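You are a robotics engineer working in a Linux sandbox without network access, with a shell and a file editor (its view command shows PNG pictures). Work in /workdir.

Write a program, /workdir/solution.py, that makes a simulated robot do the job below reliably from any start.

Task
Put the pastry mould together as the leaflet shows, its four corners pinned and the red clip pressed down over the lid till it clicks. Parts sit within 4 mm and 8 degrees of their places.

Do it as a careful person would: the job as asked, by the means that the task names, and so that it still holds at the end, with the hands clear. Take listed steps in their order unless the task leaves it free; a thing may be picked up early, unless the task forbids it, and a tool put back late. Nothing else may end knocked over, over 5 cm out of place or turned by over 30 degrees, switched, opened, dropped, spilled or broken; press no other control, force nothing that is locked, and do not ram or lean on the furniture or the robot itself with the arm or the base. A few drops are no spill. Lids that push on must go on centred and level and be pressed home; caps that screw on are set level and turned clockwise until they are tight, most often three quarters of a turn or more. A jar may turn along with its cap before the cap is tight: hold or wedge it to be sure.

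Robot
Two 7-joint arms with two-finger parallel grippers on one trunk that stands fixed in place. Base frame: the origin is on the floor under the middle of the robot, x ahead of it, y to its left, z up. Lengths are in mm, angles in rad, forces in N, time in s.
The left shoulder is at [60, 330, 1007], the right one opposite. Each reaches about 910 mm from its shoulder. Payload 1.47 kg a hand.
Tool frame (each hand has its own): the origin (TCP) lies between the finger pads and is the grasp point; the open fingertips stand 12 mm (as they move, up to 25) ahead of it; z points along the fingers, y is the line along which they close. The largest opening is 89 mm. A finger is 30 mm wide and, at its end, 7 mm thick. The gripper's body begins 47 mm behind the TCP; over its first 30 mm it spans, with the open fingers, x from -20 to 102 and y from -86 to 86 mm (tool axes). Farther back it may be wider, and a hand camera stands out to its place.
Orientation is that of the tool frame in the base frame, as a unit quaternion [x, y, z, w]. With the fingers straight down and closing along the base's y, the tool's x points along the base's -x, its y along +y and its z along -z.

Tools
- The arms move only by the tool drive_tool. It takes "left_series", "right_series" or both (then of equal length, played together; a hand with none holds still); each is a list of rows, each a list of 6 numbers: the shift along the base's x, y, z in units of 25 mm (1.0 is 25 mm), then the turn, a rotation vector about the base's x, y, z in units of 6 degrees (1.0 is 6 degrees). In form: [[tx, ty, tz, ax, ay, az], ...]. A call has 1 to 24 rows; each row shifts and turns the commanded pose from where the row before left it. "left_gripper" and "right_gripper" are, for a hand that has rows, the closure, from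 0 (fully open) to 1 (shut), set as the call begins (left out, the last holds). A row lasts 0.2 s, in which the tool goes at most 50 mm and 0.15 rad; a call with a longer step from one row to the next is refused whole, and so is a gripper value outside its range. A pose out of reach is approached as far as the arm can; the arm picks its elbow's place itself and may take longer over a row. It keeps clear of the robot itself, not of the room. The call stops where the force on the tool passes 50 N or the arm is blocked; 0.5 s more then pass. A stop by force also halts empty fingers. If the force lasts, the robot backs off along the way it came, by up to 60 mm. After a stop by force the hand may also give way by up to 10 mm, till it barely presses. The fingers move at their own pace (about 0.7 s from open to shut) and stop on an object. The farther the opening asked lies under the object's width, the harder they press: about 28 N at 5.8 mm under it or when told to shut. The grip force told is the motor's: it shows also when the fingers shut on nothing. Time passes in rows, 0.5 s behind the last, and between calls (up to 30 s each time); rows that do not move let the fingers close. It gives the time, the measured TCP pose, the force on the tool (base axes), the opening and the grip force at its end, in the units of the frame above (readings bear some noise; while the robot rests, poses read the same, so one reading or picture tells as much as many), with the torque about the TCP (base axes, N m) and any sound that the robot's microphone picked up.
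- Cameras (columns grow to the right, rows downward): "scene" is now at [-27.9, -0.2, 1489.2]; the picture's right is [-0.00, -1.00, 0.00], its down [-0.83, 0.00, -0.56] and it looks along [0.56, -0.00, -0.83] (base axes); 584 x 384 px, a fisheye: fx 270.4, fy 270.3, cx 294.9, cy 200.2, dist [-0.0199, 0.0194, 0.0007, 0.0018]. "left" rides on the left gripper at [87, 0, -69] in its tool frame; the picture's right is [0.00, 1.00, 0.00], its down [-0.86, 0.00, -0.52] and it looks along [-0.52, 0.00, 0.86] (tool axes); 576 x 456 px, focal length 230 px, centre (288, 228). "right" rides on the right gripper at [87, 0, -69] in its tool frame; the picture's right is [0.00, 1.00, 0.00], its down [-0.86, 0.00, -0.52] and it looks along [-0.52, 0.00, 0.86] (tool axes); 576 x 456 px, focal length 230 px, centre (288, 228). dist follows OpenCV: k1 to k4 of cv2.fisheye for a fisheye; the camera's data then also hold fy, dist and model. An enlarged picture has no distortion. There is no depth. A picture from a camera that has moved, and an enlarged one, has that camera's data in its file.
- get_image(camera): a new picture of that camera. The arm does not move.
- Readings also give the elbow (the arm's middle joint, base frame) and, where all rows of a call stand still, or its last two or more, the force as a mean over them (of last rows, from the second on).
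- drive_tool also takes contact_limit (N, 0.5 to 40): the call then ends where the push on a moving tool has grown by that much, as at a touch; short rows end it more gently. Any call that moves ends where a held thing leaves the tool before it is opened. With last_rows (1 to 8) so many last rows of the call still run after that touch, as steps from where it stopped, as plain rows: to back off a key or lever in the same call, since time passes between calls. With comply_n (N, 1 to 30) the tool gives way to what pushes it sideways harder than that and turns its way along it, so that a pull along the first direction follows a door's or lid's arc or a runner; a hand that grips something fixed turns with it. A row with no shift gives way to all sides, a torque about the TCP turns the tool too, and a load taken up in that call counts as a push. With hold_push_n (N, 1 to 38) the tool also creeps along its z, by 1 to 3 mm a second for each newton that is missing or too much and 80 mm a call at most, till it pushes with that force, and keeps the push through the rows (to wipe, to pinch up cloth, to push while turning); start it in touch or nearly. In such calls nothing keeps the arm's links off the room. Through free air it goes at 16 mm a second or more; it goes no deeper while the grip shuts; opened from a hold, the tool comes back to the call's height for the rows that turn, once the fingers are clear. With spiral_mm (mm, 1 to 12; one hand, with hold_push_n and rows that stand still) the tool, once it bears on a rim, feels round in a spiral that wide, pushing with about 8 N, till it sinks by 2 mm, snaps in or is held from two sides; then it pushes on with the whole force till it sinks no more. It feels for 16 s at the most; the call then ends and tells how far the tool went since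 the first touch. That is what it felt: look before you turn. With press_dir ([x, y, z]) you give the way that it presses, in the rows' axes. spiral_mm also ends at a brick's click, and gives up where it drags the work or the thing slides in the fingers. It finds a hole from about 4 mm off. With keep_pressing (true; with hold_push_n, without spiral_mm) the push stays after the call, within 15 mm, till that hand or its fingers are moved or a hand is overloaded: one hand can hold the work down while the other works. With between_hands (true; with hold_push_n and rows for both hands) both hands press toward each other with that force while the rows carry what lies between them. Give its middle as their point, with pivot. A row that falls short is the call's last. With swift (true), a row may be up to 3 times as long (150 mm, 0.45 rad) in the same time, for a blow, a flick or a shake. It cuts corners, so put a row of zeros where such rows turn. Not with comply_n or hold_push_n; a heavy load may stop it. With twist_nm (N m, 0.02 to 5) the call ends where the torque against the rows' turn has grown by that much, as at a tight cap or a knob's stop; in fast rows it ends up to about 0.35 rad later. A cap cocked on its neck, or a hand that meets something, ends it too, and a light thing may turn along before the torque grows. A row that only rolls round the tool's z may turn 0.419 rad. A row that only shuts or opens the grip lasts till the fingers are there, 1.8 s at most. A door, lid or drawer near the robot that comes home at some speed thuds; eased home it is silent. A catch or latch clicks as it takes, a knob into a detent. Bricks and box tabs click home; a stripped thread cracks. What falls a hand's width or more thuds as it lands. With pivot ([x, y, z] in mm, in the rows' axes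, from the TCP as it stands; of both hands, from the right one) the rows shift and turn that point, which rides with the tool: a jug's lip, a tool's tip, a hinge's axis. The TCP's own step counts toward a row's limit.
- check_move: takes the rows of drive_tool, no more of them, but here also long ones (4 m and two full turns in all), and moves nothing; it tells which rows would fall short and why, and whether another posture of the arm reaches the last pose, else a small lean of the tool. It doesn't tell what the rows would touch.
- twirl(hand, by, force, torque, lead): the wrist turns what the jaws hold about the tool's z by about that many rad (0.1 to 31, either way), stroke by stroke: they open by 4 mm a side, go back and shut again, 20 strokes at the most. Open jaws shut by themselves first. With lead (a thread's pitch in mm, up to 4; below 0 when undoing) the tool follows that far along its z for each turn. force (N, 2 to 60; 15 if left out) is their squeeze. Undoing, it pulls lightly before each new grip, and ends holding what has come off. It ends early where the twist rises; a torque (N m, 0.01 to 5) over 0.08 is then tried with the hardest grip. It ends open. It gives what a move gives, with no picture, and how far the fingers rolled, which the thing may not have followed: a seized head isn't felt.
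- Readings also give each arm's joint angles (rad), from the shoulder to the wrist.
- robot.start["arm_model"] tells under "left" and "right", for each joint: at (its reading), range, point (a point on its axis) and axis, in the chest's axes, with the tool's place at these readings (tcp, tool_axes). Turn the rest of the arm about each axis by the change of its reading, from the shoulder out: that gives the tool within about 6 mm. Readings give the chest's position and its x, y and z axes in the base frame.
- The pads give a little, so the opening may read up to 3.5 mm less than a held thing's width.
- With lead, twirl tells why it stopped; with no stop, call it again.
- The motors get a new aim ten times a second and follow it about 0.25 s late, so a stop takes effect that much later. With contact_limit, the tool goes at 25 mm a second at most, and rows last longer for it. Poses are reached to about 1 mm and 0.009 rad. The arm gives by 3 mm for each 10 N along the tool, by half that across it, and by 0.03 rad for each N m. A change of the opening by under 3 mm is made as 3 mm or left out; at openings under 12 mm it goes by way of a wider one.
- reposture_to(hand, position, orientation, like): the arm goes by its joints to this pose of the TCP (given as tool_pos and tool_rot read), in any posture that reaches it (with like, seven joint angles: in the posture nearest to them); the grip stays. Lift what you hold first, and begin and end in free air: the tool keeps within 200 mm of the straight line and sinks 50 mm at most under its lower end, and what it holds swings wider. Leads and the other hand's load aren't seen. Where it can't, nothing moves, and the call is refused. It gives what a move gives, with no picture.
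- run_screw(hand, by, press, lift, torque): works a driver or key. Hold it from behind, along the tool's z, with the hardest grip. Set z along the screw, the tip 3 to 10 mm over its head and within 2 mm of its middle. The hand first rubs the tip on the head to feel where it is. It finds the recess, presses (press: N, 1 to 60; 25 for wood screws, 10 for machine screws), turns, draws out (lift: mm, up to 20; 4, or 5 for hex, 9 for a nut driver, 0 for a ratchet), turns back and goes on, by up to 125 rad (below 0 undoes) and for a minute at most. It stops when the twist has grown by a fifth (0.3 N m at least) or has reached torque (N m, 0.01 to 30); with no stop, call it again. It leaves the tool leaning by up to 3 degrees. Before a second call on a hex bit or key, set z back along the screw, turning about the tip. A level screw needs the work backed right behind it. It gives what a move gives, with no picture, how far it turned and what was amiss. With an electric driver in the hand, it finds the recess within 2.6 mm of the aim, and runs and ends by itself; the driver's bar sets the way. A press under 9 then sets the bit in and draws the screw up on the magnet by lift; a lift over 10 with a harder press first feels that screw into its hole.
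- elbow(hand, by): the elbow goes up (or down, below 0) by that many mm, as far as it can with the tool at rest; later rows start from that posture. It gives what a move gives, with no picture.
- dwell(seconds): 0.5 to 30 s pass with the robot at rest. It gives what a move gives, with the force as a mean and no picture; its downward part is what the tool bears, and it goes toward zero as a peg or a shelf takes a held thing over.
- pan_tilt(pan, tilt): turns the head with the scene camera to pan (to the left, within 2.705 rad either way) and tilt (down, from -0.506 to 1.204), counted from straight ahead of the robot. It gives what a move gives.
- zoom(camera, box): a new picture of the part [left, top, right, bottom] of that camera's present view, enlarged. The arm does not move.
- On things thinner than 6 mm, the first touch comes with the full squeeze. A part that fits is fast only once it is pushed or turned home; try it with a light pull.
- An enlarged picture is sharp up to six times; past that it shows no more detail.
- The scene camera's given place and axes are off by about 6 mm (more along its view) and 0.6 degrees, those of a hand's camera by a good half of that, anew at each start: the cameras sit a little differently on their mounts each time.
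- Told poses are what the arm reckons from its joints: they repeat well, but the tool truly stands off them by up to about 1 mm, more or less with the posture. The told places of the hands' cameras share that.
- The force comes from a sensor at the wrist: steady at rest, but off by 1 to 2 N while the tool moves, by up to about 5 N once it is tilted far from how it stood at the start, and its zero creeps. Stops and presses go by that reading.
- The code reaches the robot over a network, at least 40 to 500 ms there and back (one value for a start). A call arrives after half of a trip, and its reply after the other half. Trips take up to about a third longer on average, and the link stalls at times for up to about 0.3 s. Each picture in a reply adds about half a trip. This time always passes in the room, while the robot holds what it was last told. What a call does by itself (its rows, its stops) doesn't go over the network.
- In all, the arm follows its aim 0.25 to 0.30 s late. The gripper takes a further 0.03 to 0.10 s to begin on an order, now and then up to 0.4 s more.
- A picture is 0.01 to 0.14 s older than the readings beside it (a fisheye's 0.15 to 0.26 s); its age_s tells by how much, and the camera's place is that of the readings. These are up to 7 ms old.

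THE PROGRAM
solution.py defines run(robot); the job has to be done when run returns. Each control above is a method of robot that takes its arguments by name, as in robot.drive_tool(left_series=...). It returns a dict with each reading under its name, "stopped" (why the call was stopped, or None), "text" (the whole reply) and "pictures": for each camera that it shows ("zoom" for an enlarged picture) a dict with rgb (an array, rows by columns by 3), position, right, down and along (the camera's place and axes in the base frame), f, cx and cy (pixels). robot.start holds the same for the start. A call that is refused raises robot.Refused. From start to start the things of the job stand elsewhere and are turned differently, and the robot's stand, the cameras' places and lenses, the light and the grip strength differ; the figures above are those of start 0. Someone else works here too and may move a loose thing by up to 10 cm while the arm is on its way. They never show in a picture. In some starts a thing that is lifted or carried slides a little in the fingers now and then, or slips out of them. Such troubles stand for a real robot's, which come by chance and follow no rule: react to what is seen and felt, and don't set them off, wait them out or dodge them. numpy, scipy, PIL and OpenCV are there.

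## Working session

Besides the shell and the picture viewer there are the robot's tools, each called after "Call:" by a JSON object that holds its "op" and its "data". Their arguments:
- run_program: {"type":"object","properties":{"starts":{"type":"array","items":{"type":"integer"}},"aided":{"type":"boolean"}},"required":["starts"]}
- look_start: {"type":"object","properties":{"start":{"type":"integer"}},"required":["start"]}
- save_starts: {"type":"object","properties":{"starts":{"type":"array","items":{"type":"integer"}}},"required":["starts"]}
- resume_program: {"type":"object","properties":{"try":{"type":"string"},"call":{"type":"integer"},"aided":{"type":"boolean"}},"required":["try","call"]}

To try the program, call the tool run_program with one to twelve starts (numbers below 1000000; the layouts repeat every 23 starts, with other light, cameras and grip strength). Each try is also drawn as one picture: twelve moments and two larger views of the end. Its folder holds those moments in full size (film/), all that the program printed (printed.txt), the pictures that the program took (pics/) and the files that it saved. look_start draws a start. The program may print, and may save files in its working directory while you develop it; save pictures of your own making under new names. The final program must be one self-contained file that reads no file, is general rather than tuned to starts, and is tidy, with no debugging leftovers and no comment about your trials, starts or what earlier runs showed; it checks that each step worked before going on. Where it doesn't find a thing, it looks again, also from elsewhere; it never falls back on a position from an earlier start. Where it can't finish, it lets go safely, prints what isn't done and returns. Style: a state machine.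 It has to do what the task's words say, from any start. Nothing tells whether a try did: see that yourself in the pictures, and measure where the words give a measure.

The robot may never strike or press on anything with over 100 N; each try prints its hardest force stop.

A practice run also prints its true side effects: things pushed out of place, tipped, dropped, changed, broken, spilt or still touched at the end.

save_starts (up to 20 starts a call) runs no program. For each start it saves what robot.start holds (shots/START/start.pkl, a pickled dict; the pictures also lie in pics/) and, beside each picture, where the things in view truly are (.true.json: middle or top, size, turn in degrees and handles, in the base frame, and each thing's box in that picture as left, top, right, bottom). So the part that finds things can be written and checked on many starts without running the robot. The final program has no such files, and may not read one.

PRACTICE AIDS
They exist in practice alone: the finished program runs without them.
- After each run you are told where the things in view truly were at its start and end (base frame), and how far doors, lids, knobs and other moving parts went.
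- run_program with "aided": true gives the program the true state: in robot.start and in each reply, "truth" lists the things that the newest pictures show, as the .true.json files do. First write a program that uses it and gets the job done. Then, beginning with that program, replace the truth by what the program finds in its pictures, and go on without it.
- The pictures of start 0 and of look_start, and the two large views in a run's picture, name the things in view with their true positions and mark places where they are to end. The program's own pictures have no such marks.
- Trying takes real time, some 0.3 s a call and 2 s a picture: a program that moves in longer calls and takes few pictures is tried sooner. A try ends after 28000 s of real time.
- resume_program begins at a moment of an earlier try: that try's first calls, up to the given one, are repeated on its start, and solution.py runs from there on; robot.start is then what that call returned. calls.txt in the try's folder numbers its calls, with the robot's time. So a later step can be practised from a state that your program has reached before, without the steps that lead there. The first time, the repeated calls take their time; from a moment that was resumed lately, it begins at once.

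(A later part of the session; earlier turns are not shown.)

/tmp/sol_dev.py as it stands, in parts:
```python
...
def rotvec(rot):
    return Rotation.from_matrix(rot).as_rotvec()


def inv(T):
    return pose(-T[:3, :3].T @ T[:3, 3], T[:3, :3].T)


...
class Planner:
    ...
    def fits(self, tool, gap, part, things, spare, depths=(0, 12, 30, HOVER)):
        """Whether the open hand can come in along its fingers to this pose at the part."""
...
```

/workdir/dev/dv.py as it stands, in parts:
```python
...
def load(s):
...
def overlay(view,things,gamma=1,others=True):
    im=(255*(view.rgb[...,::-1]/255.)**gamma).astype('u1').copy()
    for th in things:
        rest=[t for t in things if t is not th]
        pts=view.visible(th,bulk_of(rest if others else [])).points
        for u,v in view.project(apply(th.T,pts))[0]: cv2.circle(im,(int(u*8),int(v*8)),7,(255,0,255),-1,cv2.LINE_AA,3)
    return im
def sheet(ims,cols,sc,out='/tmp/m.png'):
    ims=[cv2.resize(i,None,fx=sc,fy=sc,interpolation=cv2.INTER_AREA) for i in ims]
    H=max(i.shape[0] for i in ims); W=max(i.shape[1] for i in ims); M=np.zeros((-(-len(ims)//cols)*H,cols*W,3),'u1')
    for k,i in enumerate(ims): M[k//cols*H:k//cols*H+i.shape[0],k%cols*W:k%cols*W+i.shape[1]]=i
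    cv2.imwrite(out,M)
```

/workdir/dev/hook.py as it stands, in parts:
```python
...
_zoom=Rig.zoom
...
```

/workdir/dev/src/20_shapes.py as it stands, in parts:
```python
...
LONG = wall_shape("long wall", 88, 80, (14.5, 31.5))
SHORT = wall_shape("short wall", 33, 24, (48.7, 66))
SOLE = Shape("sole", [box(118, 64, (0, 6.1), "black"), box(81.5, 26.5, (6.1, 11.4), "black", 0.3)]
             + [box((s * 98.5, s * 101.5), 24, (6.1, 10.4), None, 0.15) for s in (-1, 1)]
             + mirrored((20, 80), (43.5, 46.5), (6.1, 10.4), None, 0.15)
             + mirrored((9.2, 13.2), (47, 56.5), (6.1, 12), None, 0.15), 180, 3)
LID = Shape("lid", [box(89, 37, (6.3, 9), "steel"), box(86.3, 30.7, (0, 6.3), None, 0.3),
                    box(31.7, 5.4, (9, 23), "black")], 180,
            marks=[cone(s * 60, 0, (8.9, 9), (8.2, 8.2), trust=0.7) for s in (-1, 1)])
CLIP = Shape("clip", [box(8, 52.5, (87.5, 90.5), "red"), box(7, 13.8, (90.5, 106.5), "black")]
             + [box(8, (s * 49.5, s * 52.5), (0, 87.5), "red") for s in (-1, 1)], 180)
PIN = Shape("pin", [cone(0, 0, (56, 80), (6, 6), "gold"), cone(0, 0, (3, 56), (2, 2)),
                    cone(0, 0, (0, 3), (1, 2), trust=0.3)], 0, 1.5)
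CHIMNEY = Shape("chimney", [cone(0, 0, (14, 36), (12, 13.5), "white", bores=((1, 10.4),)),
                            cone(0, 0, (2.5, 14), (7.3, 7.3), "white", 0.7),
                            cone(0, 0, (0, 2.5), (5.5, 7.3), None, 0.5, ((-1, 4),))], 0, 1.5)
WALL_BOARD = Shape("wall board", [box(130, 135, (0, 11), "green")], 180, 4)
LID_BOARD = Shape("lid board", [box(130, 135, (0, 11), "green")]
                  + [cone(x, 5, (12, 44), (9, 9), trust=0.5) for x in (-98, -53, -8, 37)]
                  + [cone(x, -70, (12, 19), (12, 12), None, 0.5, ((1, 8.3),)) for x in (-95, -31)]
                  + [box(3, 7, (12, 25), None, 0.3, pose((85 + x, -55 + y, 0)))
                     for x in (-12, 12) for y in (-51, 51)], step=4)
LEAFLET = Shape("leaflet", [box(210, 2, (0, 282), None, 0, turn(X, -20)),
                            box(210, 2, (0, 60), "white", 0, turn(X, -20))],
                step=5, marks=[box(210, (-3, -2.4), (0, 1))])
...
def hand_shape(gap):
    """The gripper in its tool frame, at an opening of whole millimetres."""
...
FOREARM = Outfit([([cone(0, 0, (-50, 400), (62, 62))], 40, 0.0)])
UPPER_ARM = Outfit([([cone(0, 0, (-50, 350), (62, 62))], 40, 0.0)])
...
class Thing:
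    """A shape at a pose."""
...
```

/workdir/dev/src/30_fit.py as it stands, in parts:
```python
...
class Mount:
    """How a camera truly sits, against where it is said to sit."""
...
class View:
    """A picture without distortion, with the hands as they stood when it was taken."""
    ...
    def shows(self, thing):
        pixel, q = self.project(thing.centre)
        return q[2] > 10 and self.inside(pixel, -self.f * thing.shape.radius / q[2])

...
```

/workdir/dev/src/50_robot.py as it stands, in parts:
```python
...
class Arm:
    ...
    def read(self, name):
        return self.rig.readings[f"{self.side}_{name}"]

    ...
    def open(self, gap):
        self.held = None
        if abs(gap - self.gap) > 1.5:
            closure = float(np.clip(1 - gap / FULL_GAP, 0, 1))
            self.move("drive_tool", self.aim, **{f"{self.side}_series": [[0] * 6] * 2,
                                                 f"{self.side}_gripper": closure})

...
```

```bash
cd /workdir && cat dev/hook.py dev/build.py dev/dv.py dev/mont.py; grep -n "BASES" dev/src/*.py | head -3; ls runs; ls /tmp/known*.pkl
```

```text
# ---- dev only: logging
import time as _t, pickle as _pk
np.set_printoptions(precision=1,suppress=True,linewidth=200)
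_LOG=open('log.txt','w'); _VIEWS=[]
def _log(*a): print(*a,file=_LOG,flush=True)
class _S: n=0; job=None; truth={}; sounds=[]
_call=Rig.call
def call(self,control,**a):
    _S.n+=1
    r=_call(self,control,**a)
    for t in r.get('truth') or []: _S.truth.setdefault(t['name'],[]); _S.last=r['truth']
    snd=[l for l in r['text'].split('\n') if 'sound' in l.lower() or 'click' in l.lower() or 'thud' in l.lower()]
    if control in('drive_tool','reposture_to') :
        h=a.get('hand') or ('left' if 'left_series' in a else 'right')
        _log('     #%d %.0fs %s %s n%s %s'%(_S.n,r['clock'],control[:5],h[0],len(a.get(h+'_series',[])),{k:v for k,v in a.items() if k in('contact_limit','hold_push_n')} or ''),r[h+'_tool_pos'],'F',r[h+'_ft_force'],'gap',r[h+'_finger_gap'],('STOP '+r['stopped'][:150]) if r['stopped'] else '',*snd)
    elif snd: _log('     #%d'%_S.n,*snd)
    return r
Rig.call=call
_zoom=Rig.zoom
def zoom(self,camera,mount,*a):
    v=_zoom(self,camera,mount,*a); v.n=_S.n; v.cam=camera; return v
Rig.zoom=zoom
def _desc(th): return '%s %s yaw %.1f tilt %.1f'%(th.shape.name,th.centre,yaw_of(th.T),tilt_of(th.T))
def _dump(tag,views,things):
    _VIEWS.append((tag,_S.n,[(v.n,v.cam,v.T,v.told,v.mount.wood,[(next(k for k,s in (('fore',FOREARM),('upper',UPPER_ARM),(None,h.shape)) if s is h.shape) or round(2*abs(h.shape.solids[0].T[1,3])-6.5),h.T) for h in v.hands]) for v in views],[(t.shape.name,t.T.copy()) for t in things if hasattr(t.shape,'name')]))
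    _pk.dump(_VIEWS,open('fits.pkl','wb'))
def _wrap(name):
    f=getattr(Job,name)
    def g(self,*a,**k):
        _S.job=self; t=_t.process_time()
        _log('== %s #%d'%(name,_S.n),self.part.shape.name if self.part else '')
        try: r=f(self,*a,**k)
        except Trouble as e: _log('!! TROUBLE',e); raise
        if name=='choose' and r==self.approach:
            p=self.pick; _log('  plan',_desc(self.part),p.arm.side,'w',p.grip.width,'gap',p.gap,'skew',p.grip.skew,'feel',p.grip.feel,'lean %.0f cost %.1f'%(lean_of(p.tool(self.part)),p.cost),'aside',self.is_aside,'%.1fs'%(_t.process_time()-t))
        if name=='release': _log('  misfit',*self.place.misfit(self.part,self.sole),'OK' if self.place.part else 'NOT OK')
        if name in('calibrate','survey'): _log('  table %.1f'%self.rig.table,*[np.r_[m.error[:3],m.error[3:]/DEG*10] for m in(self.rig.head,self.rig.left.mount,self.rig.right.mount)],_desc(self.sole) if self.all_of(SOLE) else '')
        if name=='finish':
            for p in self.places:
                if p.part: _log('  final',p.shape.name,*p.misfit(p.part,self.sole))
        return r
    setattr(Job,name,g)
for _n in 'survey seek calibrate choose approach grasp carry hand_over set_down insert press release recover finish give_up put_away'.split():
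    if hasattr(Job,_n): _wrap(_n)
_bf=best_fit
def best_fit(views,shape,guesses,others,spread=None):
    r=_bf(views,shape,guesses,others,spread); _S.bf=[round(m,2) for m,_ in r[:3]]; return r
_confirm=Job.confirm
def confirm(self,thing,views):
    b=thing.T; r=_confirm(self,thing,views); _log('  confirm',_desc(thing),'moved %.1f %.1f'%apart(b,thing.T),*_S.bf,r); _dump('confirm',views,self.rig.things); return r
Job.confirm=confirm
_gone=Job.is_gone
def is_gone(self,thing,views):
    _S.bf=None; r=_gone(self,thing,views)
    if _S.bf and _S.bf[0]<0.25: _log('  gone?',_desc(thing),*_S.bf,r)
    return r
Job.is_gone=is_gone
_gauge=Job.gauge
def gauge(self,arm,views,mould=()):
    b=arm.hold
    try: _gauge(self,arm,views,mould)
    finally: _dump('gauge',views,self.rig.things)
    d=arm.hold@inv(b); c=apply(b,arm.held.shape.centre)
    _log('  gauge #%d'%_S.n,'d',apply(d,c)-c,rotvec(d[:3,:3])/DEG,'m %.2f'%merit(views,arm.held,self.rig.things),'sole %.2f'%merit(views,self.sole,self.rig.things) if mould else '',*(self.place.misfit(arm.held,self.sole)[:1] if mould else ()),'wob',*[np.r_[v.error[:3],v.error[3:]/DEG*10] for v in views if mould])
Job.gauge=gauge
_stock=Job.take_stock
def take_stock(self,views,low,high):
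    old=list(self.rig.things); t=_t.process_time(); _stock(self,views,low,high)
    for th in self.rig.things:
        if th not in old: _log('  found',_desc(th),'%.2f'%merit(views,th,self.rig.things))
    for th in old:
        if th not in self.rig.things: _log('  lost',_desc(th))
    _log('  stock %.0fs'%(_t.process_time()-t)); _dump('stock',views,self.rig.things)
Job.take_stock=take_stock
_mv=Job.mould_views
def mould_views(self,arm,part):
    v=_mv(self,arm,part); _S.mv=v; return v
Job.mould_views=mould_views
_rel=Job.release
def release(self):
    try: return _rel(self)
    finally: _dump('release',_S.mv,self.rig.things); _log('  merit %.2f'%merit(_S.mv,self.part,self.rig.things))
Job.release=release
import glob,sys
parts=sorted(glob.glob('/workdir/dev/src/*.py'))
src=''.join(open(p).read() for p in parts)
for e in sys.argv[1:]: src+='\n\n'+open(e).read()
open('/workdir/solution.py','w').write(src.rstrip()+'\n')
compile(src,'solution.py','exec')
print(len(src.splitlines()),'lines')
import sys,time,pickle,importlib.util,glob
src=''.join(open(p).read() for p in sorted(glob.glob('/workdir/dev/src/*.py')))
open('/tmp/sol_dev.py','w').write(src); sys.path.insert(0,'/tmp')
from sol_dev import *
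np.set_printoptions(precision=2,suppress=True,linewidth=170)
STARTS=[0,1,2,4,5,6,7,8,9,12,13,17,19]
SH={'mould sole':SOLE,'long mould wall':LONG,'short mould wall':SHORT,'corner pin':PIN,'mould lid':LID,'pastry chimney':CHIMNEY,'lid clip':CLIP,'mould wall board':WALL_BOARD,'mould lid board':LID_BOARD}
def load(s):
    data,truth=pickle.load(open(f'/workdir/data/{s}.pkl','rb'))
    mounts={'scene':Mount(5,0.5),'left':Mount(2.5,0.3),'right':Mount(2.5,0.3)}
    views=[]
    for p in data:
        p['rgb']=cv2.imdecode(p['rgb'],1)
        if p['tag']=='wide': continue
        v=View(p,mounts[p['cam']],[Thing(hand_shape(round(p['gap'])),p['tool'])] if 'tool' in p else [])
        v.tag=p['tag']; v.cam=p['cam']; v.of=p.get('of'); views.append(v)
    for m in mounts.values(): m.balance([v for v in views if v.mount is m and v.tag in('scene','survey')],740)
    return views,truth,mounts
def from_truth(t):
    sh=SH[t['name']]; T=pose(t['centre'])@turn(Z,t['yaw'])@pose(-sh.centre)
    return Thing(sh,T)
def overlay(view,things,gamma=1,others=True):
    im=(255*(view.rgb[...,::-1]/255.)**gamma).astype('u1').copy()
    for th in things:
        rest=[t for t in things if t is not th]
        pts=view.visible(th,bulk_of(rest if others else [])).points
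        for u,v in view.project(apply(th.T,pts))[0]: cv2.circle(im,(int(u*8),int(v*8)),7,(255,0,255),-1,cv2.LINE_AA,3)
    return im
def sheet(ims,cols,sc,out='/tmp/m.png'):
    ims=[cv2.resize(i,None,fx=sc,fy=sc,interpolation=cv2.INTER_AREA) for i in ims]
    H=max(i.shape[0] for i in ims); W=max(i.shape[1] for i in ims); M=np.zeros((-(-len(ims)//cols)*H,cols*W,3),'u1')
    for k,i in enumerate(ims): M[k//cols*H:k//cols*H+i.shape[0],k%cols*W:k%cols*W+i.shape[1]]=i
    cv2.imwrite(out,M)
import sys, cv2, numpy as np
# usage: mont.py out cols scale [r] files...
out=sys.argv[1]; cols=int(sys.argv[2]); sc=float(sys.argv[3]); fs=sys.argv[4:]
rot=False
if fs[0]=='r': rot=True; fs=fs[1:]
ims=[]
for f in fs:
    im=cv2.imread(f)
    if rot: im=im[::-1,::-1].copy()
    im=cv2.resize(im,None,fx=sc,fy=sc,interpolation=cv2.INTER_AREA if sc<1 else cv2.INTER_CUBIC)
    cv2.putText(im,f.split('/')[-1][:-4],(3,12),cv2.FONT_HERSHEY_SIMPLEX,0.45,(0,255,255),1)
    ims.append(im)
H=max(i.shape[0] for i in ims); W=max(i.shape[1] for i in ims)
rows=(len(ims)+cols-1)//cols
M=np.zeros((rows*H,cols*W,3),np.uint8)
for k,i in enumerate(ims): M[k//cols*H:k//cols*H+i.shape[0],k%cols*W:k%cols*W+i.shape[1]]=i
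cv2.imwrite(out,M)
dev/src/40_search.py:4:BASES = (SOLE, WALL_BOARD, LID_BOARD)
dev/src/40_search.py:85:        found, clear = [], round((120 if shape in BASES else min(22, 0.8 * reach)) / CELL)
dev/src/40_search.py:121:    if shape in BASES or shape is LEAFLET:
002_start0
003_start0
004_start0
005_start3
006_start3
007_start1
007_start4
008_start0
008_start12
008_start13
008_start17
008_start19
008_start2
008_start5
008_start6
008_start7
008_start8
008_start9
009_start3
/tmp/known0.pkl
/tmp/known1.pkl
/tmp/known12.pkl
/tmp/known13.pkl
/tmp/known17.pkl
/tmp/known19.pkl
/tmp/known2.pkl
/tmp/known4.pkl
/tmp/known5.pkl
/tmp/known6.pkl
/tmp/known7.pkl
/tmp/known8.pkl
/tmp/known9.pkl
```

```bash
cd /workdir && git init -q . 2>/dev/null; cat > .gitignore <<'E'
runs/
shots/
data/
start0/
__pycache__/
E
git add -A >/dev/null 2>&1; git -c user.name=x -c user.email=x@x commit -qm "first complete state machine" ; python3 dev/build.py dev/hook.py; df -h /workdir /tmp | cat
```

```text
2045 lines
Filesystem      Size  Used Avail Use% Mounted on
/dev/vda        252G  2.0G   80G   3% /
/dev/vda        252G  2.0G   80G   3% /bash: git: command not found
```

Call:
{"op": "run_program", "data": {"starts": [3]}}

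```text
start 3: the program ran to its end; ended at 412 s after 324 calls; force stops 0; side effects: none; picture: runs/010_start3/film.png
truly, at the start (base frame, mm): mould sole middle [590.0, 95.0, 746.0], turned -90.0 degrees; long mould wall middle [526.0, 484.0, 787.0], turned -91.0 degrees; short mould wall middle [533.0, 335.0, 787.0], turned 174.0 degrees; long mould wall middle [638.0, 382.0, 787.0], turned -90.0 degrees; short mould wall middle [564.0, 421.0, 787.0], turned 86.0 degrees; corner pin middle [615.0, -97.0, 792.0], turned -90.0 degrees; corner pin middle [615.0, -142.0, 792.0], turned -90.0 degrees; corner pin middle [615.0, -187.0, 792.0], turned -90.0 degrees; corner pin middle [615.0, -232.0, 792.0], turned -90.0 degrees; mould lid middle [698.0, -195.0, 763.0], turned -90.0 degrees; pastry chimney middle [611.0, -57.0, 758.0], turned 105.0 degrees; pastry chimney middle [563.0, -162.0, 770.0], turned 136.0 degrees; lid clip middle [555.0, -280.0, 805.0], turned -90.0 degrees; mould wall board middle [619.0, 374.0, 746.0], turned -96.0 degrees
truly, at the end (base frame, mm): mould sole middle [375.0, 40.0, 746.0], turned 90.0 degrees; long mould wall middle [338.0, 39.0, 782.0], turned 90.0 degrees; short mould wall middle [533.0, 335.0, 787.0], turned 174.0 degrees; long mould wall middle [413.0, 40.0, 782.0], turned -90.0 degrees; short mould wall middle [564.0, 421.0, 787.0], turned 86.0 degrees; corner pin middle [615.0, -97.0, 792.0], turned -90.0 degrees; corner pin middle [615.0, -142.0, 792.0], turned -90.0 degrees; corner pin middle [615.0, -187.0, 792.0], turned -90.0 degrees; corner pin middle [615.0, -232.0, 792.0], turned -90.0 degrees; mould lid middle [698.0, -195.0, 763.0], turned -90.0 degrees; pastry chimney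 middle [611.0, -57.0, 758.0], turned 105.0 degrees; pastry chimney middle [563.0, -162.0, 770.0], turned 136.0 degrees; lid clip middle [555.0, -280.0, 805.0], turned -90.0 degrees
Not done: long wall, short wall, short wall, pin, pin, pin, pin, lid, clip, chimney, chimney
```

```bash
cd /workdir && cat runs/010_start3/log.txt | cut -c1-220 | head -230
```

```text
     #1 3s repos l n0  [249.6, 640.1, 1049.7] F [0.2, -0.1, 0.0] gap 88.8 
     #2 7s repos r n0  [250.4, -639.5, 1049.4] F [0.2, 0.1, 0.2] gap 88.8 
== survey #4 
     #8 12s repos l n0  [467.6, 624.4, 1072.8] F [0.0, 0.0, -0.3] gap 88.8 
     #10 17s repos l n0  [466.2, 316.1, 1072.5] F [0.2, -0.2, 0.0] gap 88.8 
     #12 21s repos l n0  [467.0, 264.8, 1072.7] F [0.0, 0.0, -0.2] gap 88.8 
     #14 24s repos l n0  [622.5, 199.9, 1061.7] F [0.3, 0.2, 0.2] gap 88.8 
     #16 26s repos l n0  [622.4, 379.4, 1060.8] F [0.2, 0.1, 0.1] gap 88.8 
     #18 28s repos l n0  [622.9, 560.0, 1061.4] F [0.1, 0.2, 0.0] gap 88.8 
     #20 30s repos l n0  [251.0, 640.2, 1050.0] F [0.0, 0.1, 0.0] gap 88.8 
     #21 34s repos r n0  [467.7, -234.7, 1073.7] F [0.0, 0.2, 0.2] gap 88.8 
     #23 38s repos r n0  [465.3, -113.7, 1074.5] F [-0.1, -0.1, 0.1] gap 88.8 
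     #25 40s repos r n0  [621.7, -48.9, 1062.0] F [0.3, 0.2, 0.1] gap 88.8 
     #27 42s repos r n0  [621.6, -299.7, 1062.6] F [0.4, 0.4, 0.1] gap 88.8 
     #29 45s repos r n0  [249.4, -639.7, 1050.2] F [0.2, 0.3, -0.1] gap 88.8 
  confirm sole [590.9  94.7 746. ] yaw 89.9 tilt 0.0 moved 0.0 0.0 0.59 True
  confirm lid board [ 610.1 -194.9  762. ] yaw -90.0 tilt 0.0 moved 0.2 0.0 0.37 0.25 True
  confirm wall board [620.7 374.2 745.5] yaw 84.4 tilt 0.0 moved 0.0 0.0 0.53 True
  found lid [ 698.5 -195.5  763.9] yaw 89.9 tilt 0.1 0.72
  found clip [ 555.3 -280.4  805.2] yaw 90.0 tilt 0.3 0.47
  found long wall [639.4 381.7 788.1] yaw -90.0 tilt 0.4 0.66
  found long wall [528.1 484.4 787.3] yaw -90.9 tilt 0.2 0.62
  found short wall [565.5 421.  788.2] yaw 86.2 tilt 0.1 0.61
  found short wall [534.4 335.1 787. ] yaw 174.3 tilt 0.6 0.58
  found pin [ 615.6 -232.1  790.9] yaw -0.1 tilt 1.9 0.41
  found pin [ 615.3 -143.5  789.7] yaw -0.0 tilt 1.2 0.35
  found pin [ 614.3 -187.6  794. ] yaw 0.0 tilt 2.2 0.32
  found pin [614.9 -98.4 793.2] yaw 0.0 tilt 0.2 0.32
  found chimney [ 563.5 -162.4  769.9] yaw 0.0 tilt 0.7 0.63
  found chimney [611.8 -57.6 758.4] yaw -0.0 tilt 0.6 0.52
  stock 13s
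  table 740.0 [-1.2  9.8  3.9  2.7 -1.8  2.5] [-2.6  0.7  4.9 -3.   0.3  2.3] [ 2.5  0.5  0.4 -1.8  1.4  2.9] sole [590.9  94.7 746. ] yaw 89.9 tilt 0.0
== choose #29 
  plan sole [590.9  94.7 746. ] yaw 89.9 tilt 0.0 left w 53 gap 66 skew 0 feel True lean 0 cost 0.0 aside False 0.2s
== approach #29 sole
     #30 64s repos l n0  [581.9, 111.7, 893.8] F [0.1, 0.0, 0.0] gap 88.8 
     #32 68s repos l n0  [581.4, 78.7, 893.9] F [0.2, 0.1, 0.1] gap 88.8 
     #34 70s drive l n2  [581.4, 78.7, 893.8] F [0.1, 0.0, 0.1] gap 66.0 
     #35 71s repos l n0  [590.6, 94.4, 865.2] F [-0.1, 0.0, 0.0] gap 66.0 
     #36 72s drive l n1  [591.4, 94.6, 841.2] F [-0.1, 0.0, -0.1] gap 66.0 
  confirm sole [591.1  94.6 746. ] yaw 90.0 tilt 0.0 moved 0.1 0.1 0.69 True
== grasp #38 sole
     #39 74s drive l n1  [591.5, 94.4, 816.2] F [0.3, 0.0, 0.1] gap 66.0 
     #40 76s drive l n8 {'contact_limit': 5.0} [591.2, 94.6, 777.6] F [0.1, 0.0, 0.0] gap 66.0 
     #41 79s drive l n11 {'contact_limit': 5.0} [591.6, 94.5, 766.6] F [0.1, 0.2, 0.6] gap 66.0 STOP stopped in row 11 (left hand): the force on the tool changed by as much as was asked; the commanded pose now lies on th
     #42 80s drive l n1  [590.4, 94.9, 769.7] F [0.1, 0.1, -0.2] gap 66.0 
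     #43 81s drive l n2  [590.0, 94.9, 769.7] F [-4.1, 1.0, 2.6] gap 53.5 
     #44 83s drive l n4  [591.1, 95.0, 791.9] F [0.1, 0.0, -9.5] gap 53.5 
== carry #44 sole
== set_down #44 sole
     #45 85s drive l n3  [591.3, 94.4, 875.6] F [0.0, 0.0, -8.7] gap 53.5 
     #46 89s repos l n0  [375.0, 39.5, 875.2] F [0.1, 0.1, -9.2] gap 53.5 
     #47 91s drive l n3  [375.4, 39.8, 792.2] F [0.0, 0.1, -9.3] gap 53.5 
     #48 92s drive l n3 {'contact_limit': 7} [375.0, 40.3, 778.2] F [0.2, 0.2, -9.4] gap 53.5 
     #49 95s drive l n11 {'contact_limit': 7} [374.3, 39.9, 770.1] F [0.0, 0.1, -8.6] gap 53.5 STOP stopped in row 9 (left hand): the force on the tool changed by as much as was asked; the commanded pose now lies on the 
     #50 96s drive l n2  [374.8, 39.6, 770.3] F [0.2, -0.1, 0.0] gap 64.0 
     #51 99s drive l n6  [375.7, 39.7, 839.4] F [0.1, 0.0, 0.1] gap 64.0 
== calibrate #51 sole
     #52 100s drive l n2  [375.7, 39.7, 839.4] F [0.1, -0.1, -0.1] gap 88.8 
     #53 102s drive l n3  [373.3, 45.2, 931.8] F [0.1, -0.1, 0.0] gap 88.8 
     #55 104s repos l n0  [369.2, 40.8, 931.1] F [-0.1, 0.1, -0.1] gap 88.8 
     #57 107s repos l n0  [373.8, 34.4, 931.5] F [0.1, -0.1, -0.2] gap 88.8 
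     #59 113s repos l n0  [378.1, 42.8, 931.3] F [0.1, -0.1, -0.1] gap 88.8 
     #61 116s repos l n0  [249.3, 640.2, 1050.0] F [0.0, 0.1, -0.2] gap 88.8 
     #62 120s repos r n0  [374.3, 44.7, 932.3] F [-0.2, 0.1, 0.2] gap 88.8 
     #64 123s repos r n0  [369.0, 41.2, 932.2] F [-0.1, 0.0, 0.2] gap 88.8 
     #66 126s repos r n0  [372.6, 35.0, 933.1] F [-0.1, 0.4, 0.2] gap 88.8 
     #68 128s repos r n0  [376.8, 35.5, 932.9] F [-0.2, 0.3, 0.0] gap 88.8 
     #70 131s repos r n0  [250.0, -639.9, 1050.2] F [-0.1, 0.1, 0.3] gap 88.8 
  table 739.6 [-0.7  8.4  2.   2.5 -2.6  0.7] [-2.4  1.3  5.5 -2.4  0.2  0.9] [ 1.5  1.9  0.1 -0.2  2.   1.3] sole [375.6  40.5 745.6] yaw -89.8 tilt 0.0
== choose #73 sole
  plan long wall [639.4 381.7 788.1] yaw -90.0 tilt 0.4 left w 3 gap 25 skew 0 feel False lean 0 cost 0.0 aside False 0.1s
== approach #73 long wall
     #74 134s drive l n2  [250.0, 640.0, 1049.9] F [-0.1, 0.0, 0.0] gap 24.8 
     #75 136s repos l n0  [637.0, 380.4, 893.1] F [-0.2, -0.1, -0.1] gap 24.8 
  confirm long wall [639.1 383.7 787.1] yaw -89.9 tilt 0.3 moved 2.1 0.3 0.63 0.47 True
== grasp #77 long wall
     #78 138s drive l n1  [635.7, 384.7, 867.1] F [-0.1, -0.2, 0.4] gap 24.8 
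     #79 140s drive l n8 {'contact_limit': 5.0} [635.4, 384.1, 827.3] F [-0.2, 0.0, -0.1] gap 24.8 
     #80 142s drive l n4 {'contact_limit': 5.0} [635.4, 384.3, 821.1] F [0.0, 0.2, -0.2] gap 24.8 
     #81 143s drive l n2  [635.6, 385.4, 821.2] F [0.1, 0.1, 0.1] gap 2.6 
     #82 146s drive l n9 {'contact_limit': 25} [635.9, 384.6, 866.3] F [0.0, 0.0, -1.1] gap 2.6 
== carry #82 long wall
== insert #82 long wall
     #83 147s drive l n2  [635.4, 384.7, 914.5] F [-0.1, 0.1, -1.1] gap 2.6 
     #84 149s repos l n0  [410.2, 41.2, 913.7] F [0.1, 0.2, -0.8] gap 2.6 
     #85 150s drive l n2  [411.0, 41.5, 871.0] F [-0.1, 0.0, -0.8] gap 2.6 
  gauge #87 d [ 2.3 -0.7  0.6] [ 0.2 -0.1 -0.1] m 0.79 sole 0.68 [ 2.6  0.9 54.1] wob [-0.   0.1 -0.  -0.1 -0.  -0. ] [-0.   0.1  0.  -0.2 -0.1  0. ]
     #88 151s drive l n1 {'contact_limit': 6} [410.6, 43.9, 871.8] F [0.1, 0.1, -0.9] gap 2.6 
  gauge #90 d [ 0.  -0.1 -0.5] [ 0.3 -0.2 -0.1] m 0.81 sole 0.72 [ 0.2  0.6 55.4] wob [-0.1  0.1 -0.  -0.1 -0.1 -0. ] [-0.   0.1  0.  -0.3 -0.2  0. ]
     #91 153s drive l n1 {'contact_limit': 6} [410.9, 43.7, 871.8] F [0.1, 0.2, -1.1] gap 2.6 
     #92 155s drive l n10 {'contact_limit': 5} [410.4, 44.1, 824.7] F [0.0, 0.0, -0.7] gap 2.6 
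  gauge #94 d [-0.  -0.1 -0.8] [0.6 0.2 0.3] m 0.63 sole 0.69 [-0.1  0.1  9. ] wob [-0.2 -0.   0.1  0.  -0.2 -0.1] [-0.   0.   0.  -0.2 -0.2  0. ]
     #95 157s drive l n1 {'contact_limit': 6} [410.6, 44.1, 824.8] F [0.2, -0.1, -0.8] gap 2.6 
     #96 159s drive l n9 {'contact_limit': 5.0} [411.2, 43.7, 816.4] F [-0.3, 0.4, 0.2] gap 2.6 STOP stopped in row 9 (left hand): the force on the tool changed by as much as was asked; the commanded pose now lies on the
== release #96 long wall
     #97 161s drive l n2  [411.3, 43.6, 816.4] F [0.0, 0.1, 0.1] gap 13.9 
     #98 162s drive l n6  [411.7, 43.6, 886.6] F [-0.1, 0.1, -0.1] gap 13.9 
  misfit [ 0.5  0.2 -0.5] 0.2993760012245964 OK
  merit 0.75
== choose #100 long wall
  plan long wall [528.1 484.4 787.3] yaw -90.9 tilt 0.2 left w 3 gap 25 skew 0 feel False lean 0 cost 0.0 aside False 0.1s
== approach #100 long wall
     #101 164s drive l n2  [411.8, 43.6, 886.3] F [-0.1, 0.1, 0.2] gap 24.8 
     #102 167s repos l n0  [525.8, 484.3, 891.5] F [-0.1, -0.2, 0.1] gap 24.8 
  confirm long wall [527.7 486.4 786.1] yaw -90.8 tilt 0.2 moved 2.3 0.4 0.53 0.39 True
== grasp #104 long wall
     #105 169s drive l n1  [525.3, 486.7, 866.8] F [-0.1, 0.1, 0.1] gap 24.8 
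     #106 172s drive l n8 {'contact_limit': 5.0} [525.1, 487.0, 826.7] F [0.1, 0.0, 0.0] gap 24.8 
     #107 174s drive l n4 {'contact_limit': 5.0} [525.1, 486.9, 820.2] F [0.1, 0.1, 0.1] gap 24.8 
     #108 175s drive l n2  [525.2, 486.8, 820.4] F [-0.2, -0.1, 0.1] gap 2.6 
     #109 178s drive l n9 {'contact_limit': 25} [524.9, 486.8, 865.6] F [0.1, -0.1, -0.9] gap 2.6 
== carry #109 long wall
== insert #109 long wall
     #110 179s drive l n3  [524.3, 486.4, 959.3] F [0.0, -0.1, -0.8] gap 2.6 
     #111 185s repos l n0  [340.6, 40.3, 959.4] F [0.1, -0.1, -0.7] gap 2.6 
     #112 186s drive l n3  [340.6, 40.6, 871.7] F [0.2, 0.0, -0.5] gap 2.6 
  gauge #114 d [ 4.   0.5 -0.9] [-0.2  0.1 -0.3] m 0.68 sole 0.54 [ 4.2 -0.7 56.2] wob [-0.  -0.   0.1  0.  -0.   0. ] [-0.1 -0.1  0.1  0.2 -0.2  0.1]
     #115 188s drive l n1 {'contact_limit': 6} [339.5, 36.1, 870.7] F [0.1, -0.1, -0.9] gap 2.6 
  gauge #117 d [ 0.1  0.6 -0.1] [ 0.4 -0.6  0.3] m 0.70 sole 0.54 [-0.2 -0.1 55.3] wob [-0.1 -0.2 -0.   0.2 -0.  -0. ] [-0.  -0.1  0.1  0.3 -0.1  0.1]
     #118 191s drive l n10 {'contact_limit': 5} [339.1, 36.6, 825.1] F [0.1, 0.1, -0.8] gap 2.6 
  gauge #120 d [-0.2 -0.3  1.5] [-0.  -0.2  0. ] m 0.67 sole 0.61 [0.5 0.6 8.3] wob [-0.1 -0.1  0.1  0.1 -0.  -0. ] [-0.   0.   0.  -0.2 -0.2 -0. ]
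     #121 192s drive l n1 {'contact_limit': 6} [339.0, 36.5, 826.8] F [0.0, -0.2, -0.7] gap 2.6 
     #122 193s drive l n1 {'contact_limit': 6} [339.0, 36.5, 826.6] F [-0.1, -0.1, -0.6] gap 2.6 
     #123 196s drive l n9 {'contact_limit': 5.0} [339.7, 35.9, 815.4] F [-0.4, 0.5, 3.6] gap 2.6 
== release #123 long wall
     #124 197s drive l n2  [339.5, 36.0, 815.4] F [0.0, 0.0, 0.0] gap 13.9 
     #125 199s drive l n6  [339.4, 36.7, 883.9] F [-0.1, 0.0, -0.2] gap 13.9 
  misfit [-0.2 -0.  -2. ] 0.2947765650120675 NOT OK
  merit 0.77
== choose #127 long wall
  plan long wall [338.   40.1 779.6] yaw 90.1 tilt 0.3 left w 3 gap 25 skew 0 feel False lean 0 cost 0.0 aside False 0.3s
== approach #127 long wall
     #128 201s drive l n2  [339.3, 36.7, 883.7] F [0.1, 0.1, 0.0] gap 24.8 
     #129 202s drive l n1  [340.5, 41.0, 883.8] F [0.1, 0.0, -0.1] gap 24.8 
  confirm long wall [338.1  40.  780.2] yaw 90.1 tilt 0.3 moved 0.7 0.1 0.73 0.5 True
== grasp #131 long wall
     #132 204s drive l n1  [340.6, 40.4, 859.4] F [-0.1, 0.1, -0.2] gap 24.8 
     #133 206s drive l n8 {'contact_limit': 5.0} [340.7, 40.6, 820.2] F [0.0, 0.1, -0.2] gap 24.8 
     #134 207s drive l n4 {'contact_limit': 5.0} [340.7, 40.6, 815.1] F [0.1, -0.2, -0.1] gap 24.8 
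     #135 209s drive l n2  [340.3, 40.7, 814.9] F [-1.2, 0.3, 0.0] gap 3.3 
     #136 211s drive l n9 {'contact_limit': 25} [340.7, 40.4, 859.8] F [0.2, 0.0, -0.7] gap 2.6 
== carry #136 long wall
== insert #136 long wall
     #137 212s drive l n1  [340.2, 40.6, 871.2] F [0.0, 0.0, -0.9] gap 2.6 
  gauge #139 d [-0.3  0.3 -1.7] [-0.   0.1  0.1] m 0.69 sole 0.54 [ 0.  -0.5 56.8] wob [ 0.  -0.   0.1  0.1  0.   0.1] [-0.  -0.1  0.1  0.3 -0.2  0. ]
     #140 214s drive l n1 {'contact_limit': 6} [340.4, 41.0, 869.4] F [0.1, 0.0, -0.8] gap 2.6 
     #141 216s drive l n10 {'contact_limit': 5} [339.7, 40.9, 822.9] F [0.2, 0.0, -0.8] gap 2.6 
  gauge #143 d [0.5 0.2 2.1] [ 0.3 -0.2  0.1] m 0.67 sole 0.60 [ 0.9 -0.1  6.4] wob [-0.  -0.1  0.   0.1 -0.  -0. ] [-0.   0.1  0.  -0.2 -0.1  0. ]
     #144 218s drive l n1 {'contact_limit': 6} [340.0, 40.9, 825.0] F [0.1, 0.1, -0.9] gap 2.6 
  gauge #146 d [-0.5  0.   0.2] [ 0.2  0.  -0. ] m 0.65 sole 0.61 [ 0.3 -0.5  8.3] wob [-0.1 -0.1  0.   0.1 -0.  -0. ] [-0.   0.1  0.  -0.2 -0.2  0. ]
     #147 219s drive l n1 {'contact_limit': 6} [339.7, 41.0, 825.5] F [0.2, -0.1, -0.8] gap 2.6 
     #148 220s drive l n1 {'contact_limit': 6} [339.8, 41.0, 825.5] F [0.0, 0.1, -0.8] gap 2.6 
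     #149 223s drive l n9 {'contact_limit': 5.0} [339.4, 40.8, 814.9] F [-0.6, 1.3, 3.4] gap 2.6 
== release #149 long wall
     #150 224s drive l n2  [339.3, 41.0, 814.9] F [0.1, 0.1, 0.0] gap 13.9 
     #151 226s drive l n6  [338.8, 41.4, 883.6] F [0.1, 0.1, 0.0] gap 13.9 
  misfit [-0.2 -0.2 -2. ] 0.4228209037937367 NOT OK
  merit 0.76
== choose #153 long wall
  plan long wall [338.2  40.2 779.6] yaw 90.5 tilt 0.2 left w 3 gap 25 skew 0 feel False lean 0 cost 0.0 aside False 0.3s
== approach #153 long wall
     #154 228s drive l n2  [338.8, 41.3, 883.3] F [0.1, 0.1, -0.1] gap 24.8 
     #155 229s drive l n1  [341.0, 40.4, 883.9] F [0.1, 0.1, -0.1] gap 24.8 
  confirm long wall [338.3  40.4 780.1] yaw 90.5 tilt 0.3 moved 0.6 0.1 0.73 0.5 True
== grasp #157 long wall
     #158 231s drive l n1  [340.6, 40.6, 859.8] F [0.1, -0.1, 0.3] gap 24.8 
     #159 233s drive l n8 {'contact_limit': 5.0} [341.3, 40.2, 819.5] F [0.1, 0.1, 0.1] gap 24.8 
     #160 234s drive l n4 {'contact_limit': 5.0} [341.1, 40.3, 815.0] F [-0.1, 0.3, 0.1] gap 24.8 
     #161 236s drive l n2  [340.7, 40.3, 814.8] F [-1.4, 0.8, -0.1] gap 3.3 
     #162 238s drive l n9 {'contact_limit': 25} [341.0, 41.1, 860.1] F [0.1, 0.2, -1.0] gap 2.6 
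== carry #162 long wall
== insert #162 long wall
     #163 239s drive l n1  [339.4, 40.7, 871.7] F [0.1, -0.1, -0.9] gap 2.6 
  gauge #165 d [ 0.4  0.3 -1.5] [-0.   0.7 -0. ] m 0.69 sole 0.55 [ 0.6  0.5 57.2] wob [-0.   0.   0.   0.   0.   0.1] [-0.1 -0.1  0.1  0.3 -0.2  0. ]
     #166 241s drive l n1 {'contact_limit': 6} [339.4, 40.8, 870.5] F [0.2, 0.1, -1.0] gap 2.6 
     #167 243s drive l n10 {'contact_limit': 5} [339.9, 40.6, 824.1] F [0.1, 0.0, -0.7] gap 2.6 
  gauge #169 d [ 0.3 -0.1  1.9] [ 0.5 -0.2  0.1] m 0.66 sole 0.59 [0.5 0.1 7.6] wob [-0.2 -0.1  0.   0.1 -0.1 -0. ] [-0.   0.   0.  -0.2 -0.2  0. ]
     #170 245s drive l n1 {'contact_limit': 6} [339.4, 40.5, 826.2] F [0.0, -0.1, -0.9] gap 2.6 
     #171 246s drive l n1 {'contact_limit': 6} [339.5, 40.6, 826.2] F [-0.1, -0.1, -1.0] gap 2.6 
     #172 248s drive l n9 {'contact_limit': 5.0} [340.1, 40.1, 814.9] F [0.0, -0.1, 0.1] gap 2.6 STOP stopped in row 9 (left hand): the force on the tool changed by as much as was asked; the commanded pose now lies on th
== release #172 long wall
     #173 250s drive l n2  [340.1, 40.0, 814.9] F [0.0, 0.0, 0.0] gap 13.9 
     #174 251s drive l n6  [339.1, 41.1, 885.6] F [0.0, 0.3, -0.1] gap 13.9 
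  misfit [-0.3 -0.7 -1.9] 0.22024248930737045 NOT OK
  merit 0.75
== choose #176 long wall
  plan long wall [338.7  40.1 779.6] yaw 90.1 tilt 0.2 left w 3 gap 25 skew 0 feel False lean 0 cost 0.0 aside False 0.2s
== approach #176 long wall
     #177 253s drive l n2  [339.1, 41.1, 885.2] F [0.0, 0.2, -0.3] gap 24.8 
     #178 254s drive l n1  [340.1, 40.0, 884.3] F [0.1, 0.1, -0.1] gap 24.8 
  confirm long wall [338.5  40.1 780.7] yaw 90.0 tilt 0.3 moved 1.1 0.2 0.72 0.51 True
== grasp #180 long wall
     #181 256s drive l n1  [341.0, 41.1, 860.2] F [0.0, 0.1, -0.1] gap 24.8 
     #182 258s drive l n8 {'contact_limit': 5.0} [341.5, 40.9, 821.2] F [0.1, 0.2, 0.0] gap 24.8 
     #183 260s drive l n4 {'contact_limit': 5.0} [341.6, 40.9, 814.8] F [0.0, 0.0, -0.1] gap 24.8 
     #184 261s drive l n2  [341.1, 40.9, 814.7] F [-1.9, -0.1, -0.2] gap 2.6 
     #185 264s drive l n9 {'contact_limit': 25} [341.8, 41.3, 860.0] F [-0.2, 0.3, -0.8] gap 2.6 
== carry #185 long wall
== insert #185 long wall
     #186 264s drive l n1  [340.5, 41.5, 870.6] F [-0.1, 0.3, -0.8] gap 2.6 
  gauge #188 d [-0.6  0.  -2.9] [ 0.3  0.2 -0.3] m 0.67 sole 0.55 [ 0.3 -0.7 57.3] wob [-0.1 -0.   0.1  0.1 -0.1  0. ] [-0.1 -0.1  0.1  0.3 -0.2  0. ]
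     #189 266s drive l n1 {'contact_limit': 6} [340.5, 40.0, 868.9] F [0.1, 0.0, -1.0] gap 2.6 
     #190 269s drive l n10 {'contact_limit': 5} [338.8, 41.7, 821.5] F [0.0, 0.2, -0.8] gap 2.6 
  gauge #192 d [0.3 0.1 3.1] [ 0.3 -0.2  0.1] m 0.66 sole 0.61 [0.8 1.  5. ] wob [-0.2 -0.1  0.   0.1 -0.1 -0. ] [-0.   0.1  0.  -0.2 -0.2  0. ]
     #193 270s drive l n1 {'contact_limit': 6} [339.9, 40.7, 825.7] F [0.2, 0.0, -0.8] gap 2.6 
  gauge #195 d [-0.2  0.   0.3] [ 0.1 -0.   0. ] m 0.66 sole 0.60 [-0.4 -0.1  9. ] wob [-0.1 -0.1  0.   0.  -0.1  0. ] [-0.1  0.1  0.  -0.2 -0.2  0. ]
     #196 271s drive l n1 {'contact_limit': 6} [339.7, 40.7, 826.3] F [0.1, 0.0, -0.8] gap 2.6 
     #197 272s drive l n1 {'contact_limit': 6} [339.7, 40.7, 826.2] F [0.1, -0.1, -0.8] gap 2.6 
     #198 275s drive l n9 {'contact_limit': 5.0} [340.0, 40.9, 814.8] F [0.2, 0.2, -0.2] gap 2.6 STOP stopped in row 9 (left hand): the force on the tool changed by as much as was asked; the commanded pose now lies on th
== release #198 long wall
     #199 276s drive l n2  [340.0, 40.8, 814.8] F [0.1, 0.3, 0.1] gap 13.9 
     #200 278s drive l n6  [340.1, 41.3, 885.2] F [0.0, 0.3, 0.0] gap 13.9 
  misfit [-0.3 -0.3 -2. ] 0.42212210733651717 NOT OK
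  merit 0.76
== choose #202 long wall
  plan long wall [338.3  40.1 779.6] yaw 89.9 tilt 0.4 left w 3 gap 25 skew 0 feel False lean 0 cost 0.0 aside False 0.3s
== approach #202 long wall
     #203 280s drive l n2  [340.1, 41.2, 884.8] F [0.2, 0.3, -0.1] gap 24.8 
     #204 281s drive l n1  [340.9, 40.3, 884.9] F [0.0, 0.0, 0.0] gap 24.8 
  confirm long wall [338.2  40.1 781. ] yaw 89.9 tilt 0.3 moved 1.4 0.0 0.71 0.51 True
== grasp #206 long wall
     #207 283s drive l n1  [340.6, 40.5, 860.7] F [0.2, 0.0, -0.1] gap 24.8 
     #208 285s drive l n8 {'contact_limit': 5.0} [340.8, 40.4, 821.4] F [0.2, 0.3, 0.2] gap 24.8 
     #209 286s drive l n4 {'contact_limit': 5.0} [340.7, 40.2, 815.8] F [0.2, 0.3, 0.2] gap 24.8 
     #210 288s drive l n2  [340.5, 40.2, 815.7] F [-0.3, 0.3, 0.1] gap 2.6 
     #211 290s drive l n9 {'contact_limit': 25} [340.5, 40.4, 860.5] F [0.3, 0.0, -0.6] gap 2.6 
== carry #211 long wall
== insert #211 long wall
     #212 291s drive l n1  [340.0, 40.6, 871.0] F [0.1, 0.2, -0.8] gap 2.6 
```

View /workdir/runs/010_start3/film.png

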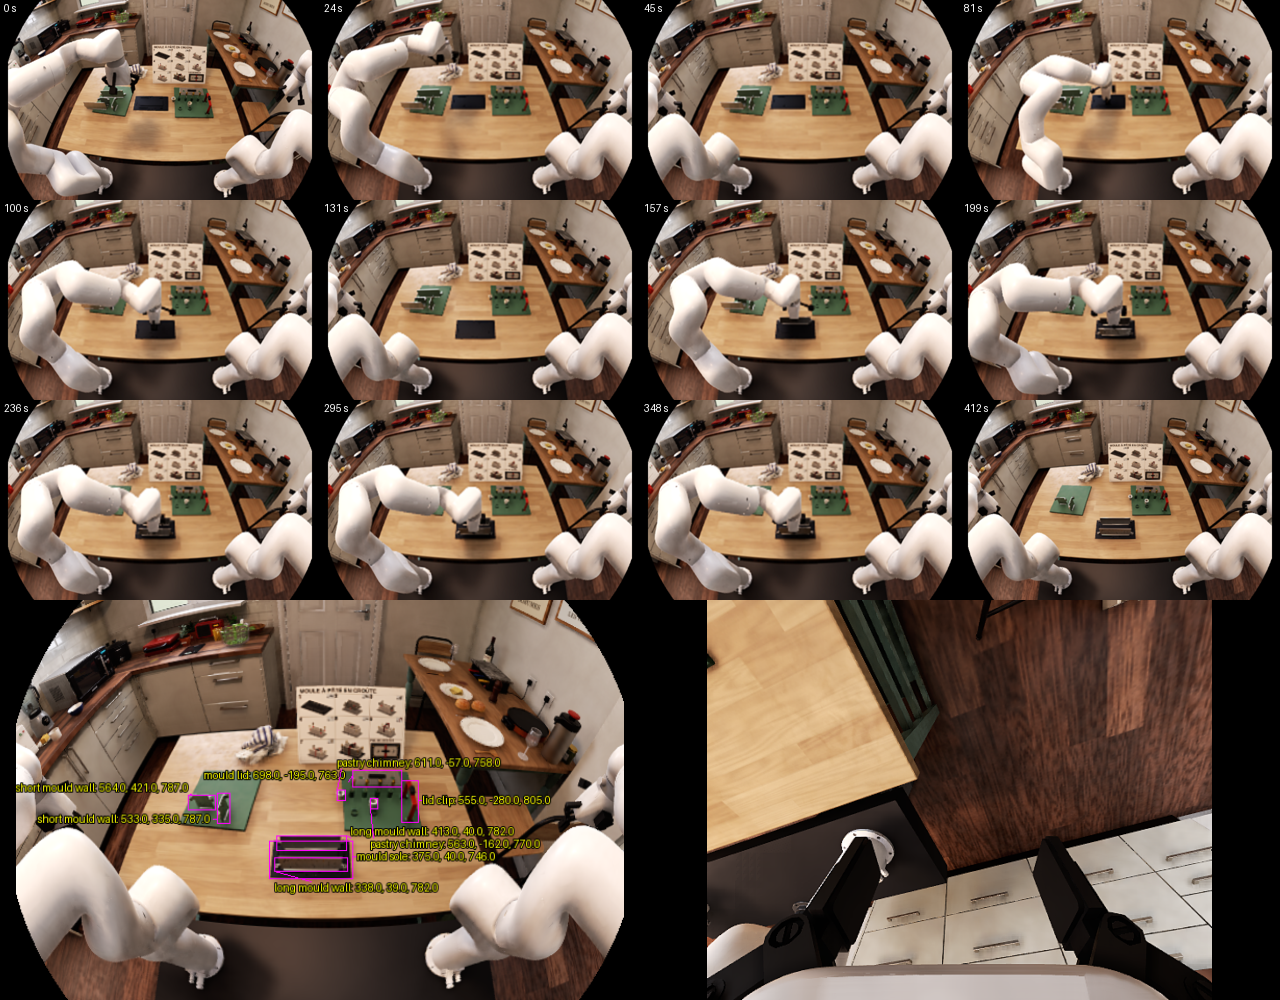

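```bash
cd /workdir && ls runs/010_start3/ runs/010_start3/pics | head -40; head -5 runs/010_start3/calls.txt; cat runs/010_start3/pics/$(ls runs/010_start3/pics | grep json | sed -n 20p) | head -c 900
```

```text
runs/010_start3/:
calls.txt
film
film.png
fits.pkl
log.txt
pics
printed.txt
solution.py

runs/010_start3/pics:
000_left.json
000_left.png
000_right.json
000_right.png
000_scene.json
000_scene.png
005_scene.json
005_scene.png
006_zoom.json
006_zoom.png
007_zoom.json
007_zoom.png
008_zoom.json
008_zoom.png
010_zoom.json
010_zoom.png
013_zoom.json
013_zoom.png
015_zoom.json
015_zoom.png
018_zoom.json
018_zoom.png
020_zoom.json
020_zoom.png
022_zoom.json
022_zoom.png
026_zoom.json
026_zoom.png
029_zoom.json
1 3.1 s reposture_to
2 7.4 s reposture_to
3 8.6 s pan_tilt
4 8.7 s get_image
5 8.9 s zoom
{"position": [591.6, 182.6, 909.5], "right": [1.0, -0.0014, -0.0007], "down": [-0.0009, -0.8551, 0.5184], "along": [-0.0013, -0.5184, -0.8551], "f": 265.3, "cx": 289.3, "cy": 245.4, "age_s": 0.023}
```

```bash
cd /workdir && ls runs/010_start3/pics | grep png | wc -l; grep -c zoom runs/010_start3/calls.txt; ls runs/010_start3/pics | grep png | tr '\n' ' ' | cut -c1-1500; du -sh runs/010_start3; cat > dev/rv.py <<'E'
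# exec after dv.py: run viewer
import os,json
NAMES={s.name:s for s in (SOLE,LONG,SHORT,PIN,LID,CHIMNEY,CLIP,WALL_BOARD,LID_BOARD,LEAFLET)}
class Run:
    def __init__(s,d):
        s.d=d if d.startswith('/') else sorted(glob.glob('/workdir/runs/'+d+'*'))[0]
        s.fits=pickle.load(open(s.d+'/fits.pkl','rb'))
        zc=[int(l.split()[0]) for l in open(s.d+'/calls.txt') if l.split()[-1]=='zoom']
        zp=sorted(glob.glob(s.d+'/pics/*_zoom.png'),key=lambda p:int(os.path.basename(p).split('_')[0]))
        s.pic=dict(zip(zc,zp)); s.mounts={}
    def view(s,rec):
        n,cam,T,told,wood,hands=rec
        p=json.load(open(s.pic[n][:-3]+'json')); p['rgb']=cv2.imread(s.pic[n])[...,::-1].copy()
        m=s.mounts.setdefault(cam,Mount(6,.6) if cam=='scene' else Mount(3.5,.35)); m.wood=wood
        v=View(p,m,[Thing({'fore':FOREARM,'upper':UPPER_ARM}.get(k) or hand_shape(k),H) for k,H in hands])
        d=inv(v.told)@T; m.error=np.r_[d[:3,3],rotvec(d[:3,:3])]; v.n=n; v.cam=cam; v.fitted=m.error.copy(); return v
    def at(s,n,tag=None,k=-1):
        f=[f for f in s.fits if f[1]==n and tag in(None,f[0])][k]
        return [s.view(r) for r in f[2]],[Thing(NAMES[a],T) for a,T in f[3]]
    def show(s,ns,cols=4,sc=.7,gamma=.7,zoom=1,out='/tmp/m.png',tag=None,plain=False):
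        ims=[]
        for n in ns:
            vs,ths=s.at(n,tag)
            for v in vs:
                v.mount.error=v.fitted
                im=overlay(v,[] if plain else [t for t in ths if v.shows(t) and t.shape is not LEAFLET],gamma); cv2.putText(im,'%d'%v.n,(3,14),0,.5,(0,255,255),1); ims.append(im)
        sheet(ims,cols,sc,out)
E
cat > /tmp/a.py <<'E'
exec(open('/workdir/dev/dv.py').read()); exec(open('/workdir/dev/rv.py').read())
R=Run('010'); R.show([114,120,127],cols=2,sc=1)
E
python3 /tmp/a.py
```

```text
126
122
000_left.png 000_right.png 000_scene.png 005_scene.png 006_zoom.png 007_zoom.png 008_zoom.png 010_zoom.png 013_zoom.png 015_zoom.png 018_zoom.png 020_zoom.png 022_zoom.png 026_zoom.png 029_zoom.png 031_zoom.png 033_zoom.png 038_zoom.png 040_zoom.png 045_zoom.png 046_zoom.png 067_zoom.png 069_zoom.png 072_zoom.png 074_zoom.png 078_zoom.png 081_zoom.png 083_zoom.png 085_zoom.png 088_zoom.png 089_zoom.png 090_zoom.png 093_zoom.png 094_zoom.png 105_zoom.png 106_zoom.png 108_zoom.png 109_zoom.png 112_zoom.png 113_zoom.png 119_zoom.png 120_zoom.png 124_zoom.png 125_zoom.png 135_zoom.png 136_zoom.png 139_zoom.png 140_zoom.png 142_zoom.png 143_zoom.png 150_zoom.png 151_zoom.png 154_zoom.png 155_zoom.png 163_zoom.png 164_zoom.png 167_zoom.png 168_zoom.png 170_zoom.png 171_zoom.png 178_zoom.png 179_zoom.png 182_zoom.png 183_zoom.png 191_zoom.png 192_zoom.png 195_zoom.png 196_zoom.png 203_zoom.png 204_zoom.png 207_zoom.png 208_zoom.png 216_zoom.png 217_zoom.png 220_zoom.png 221_zoom.png 223_zoom.png 224_zoom.png 231_zoom.png 232_zoom.png 235_zoom.png 236_zoom.png 243_zoom.png 244_zoom.png 248_zoom.png 249_zoom.png 251_zoom.png 252_zoom.png 257_zoom.png 258_zoom.png 261_zoom.png 262_zoom.png 270_zoom.png 271_zoom.png 273_zoom.png 274_zoom.png 276_zoom.png 277_zoom.png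 284_zoom.png 285_zoom.png 288_zoom.png 289_zoom.png 296_zoom.png 297_zoom.png 300_zoom.png 301_zoom.png 308_zoom.png 309_zoom.png 312_zoom.png 313_zoom.png 321_zoom.png 322_zoom.png 325_zoom.png 326_zoom.png 332_zoom.png 33
50M	runs/010_start3
```

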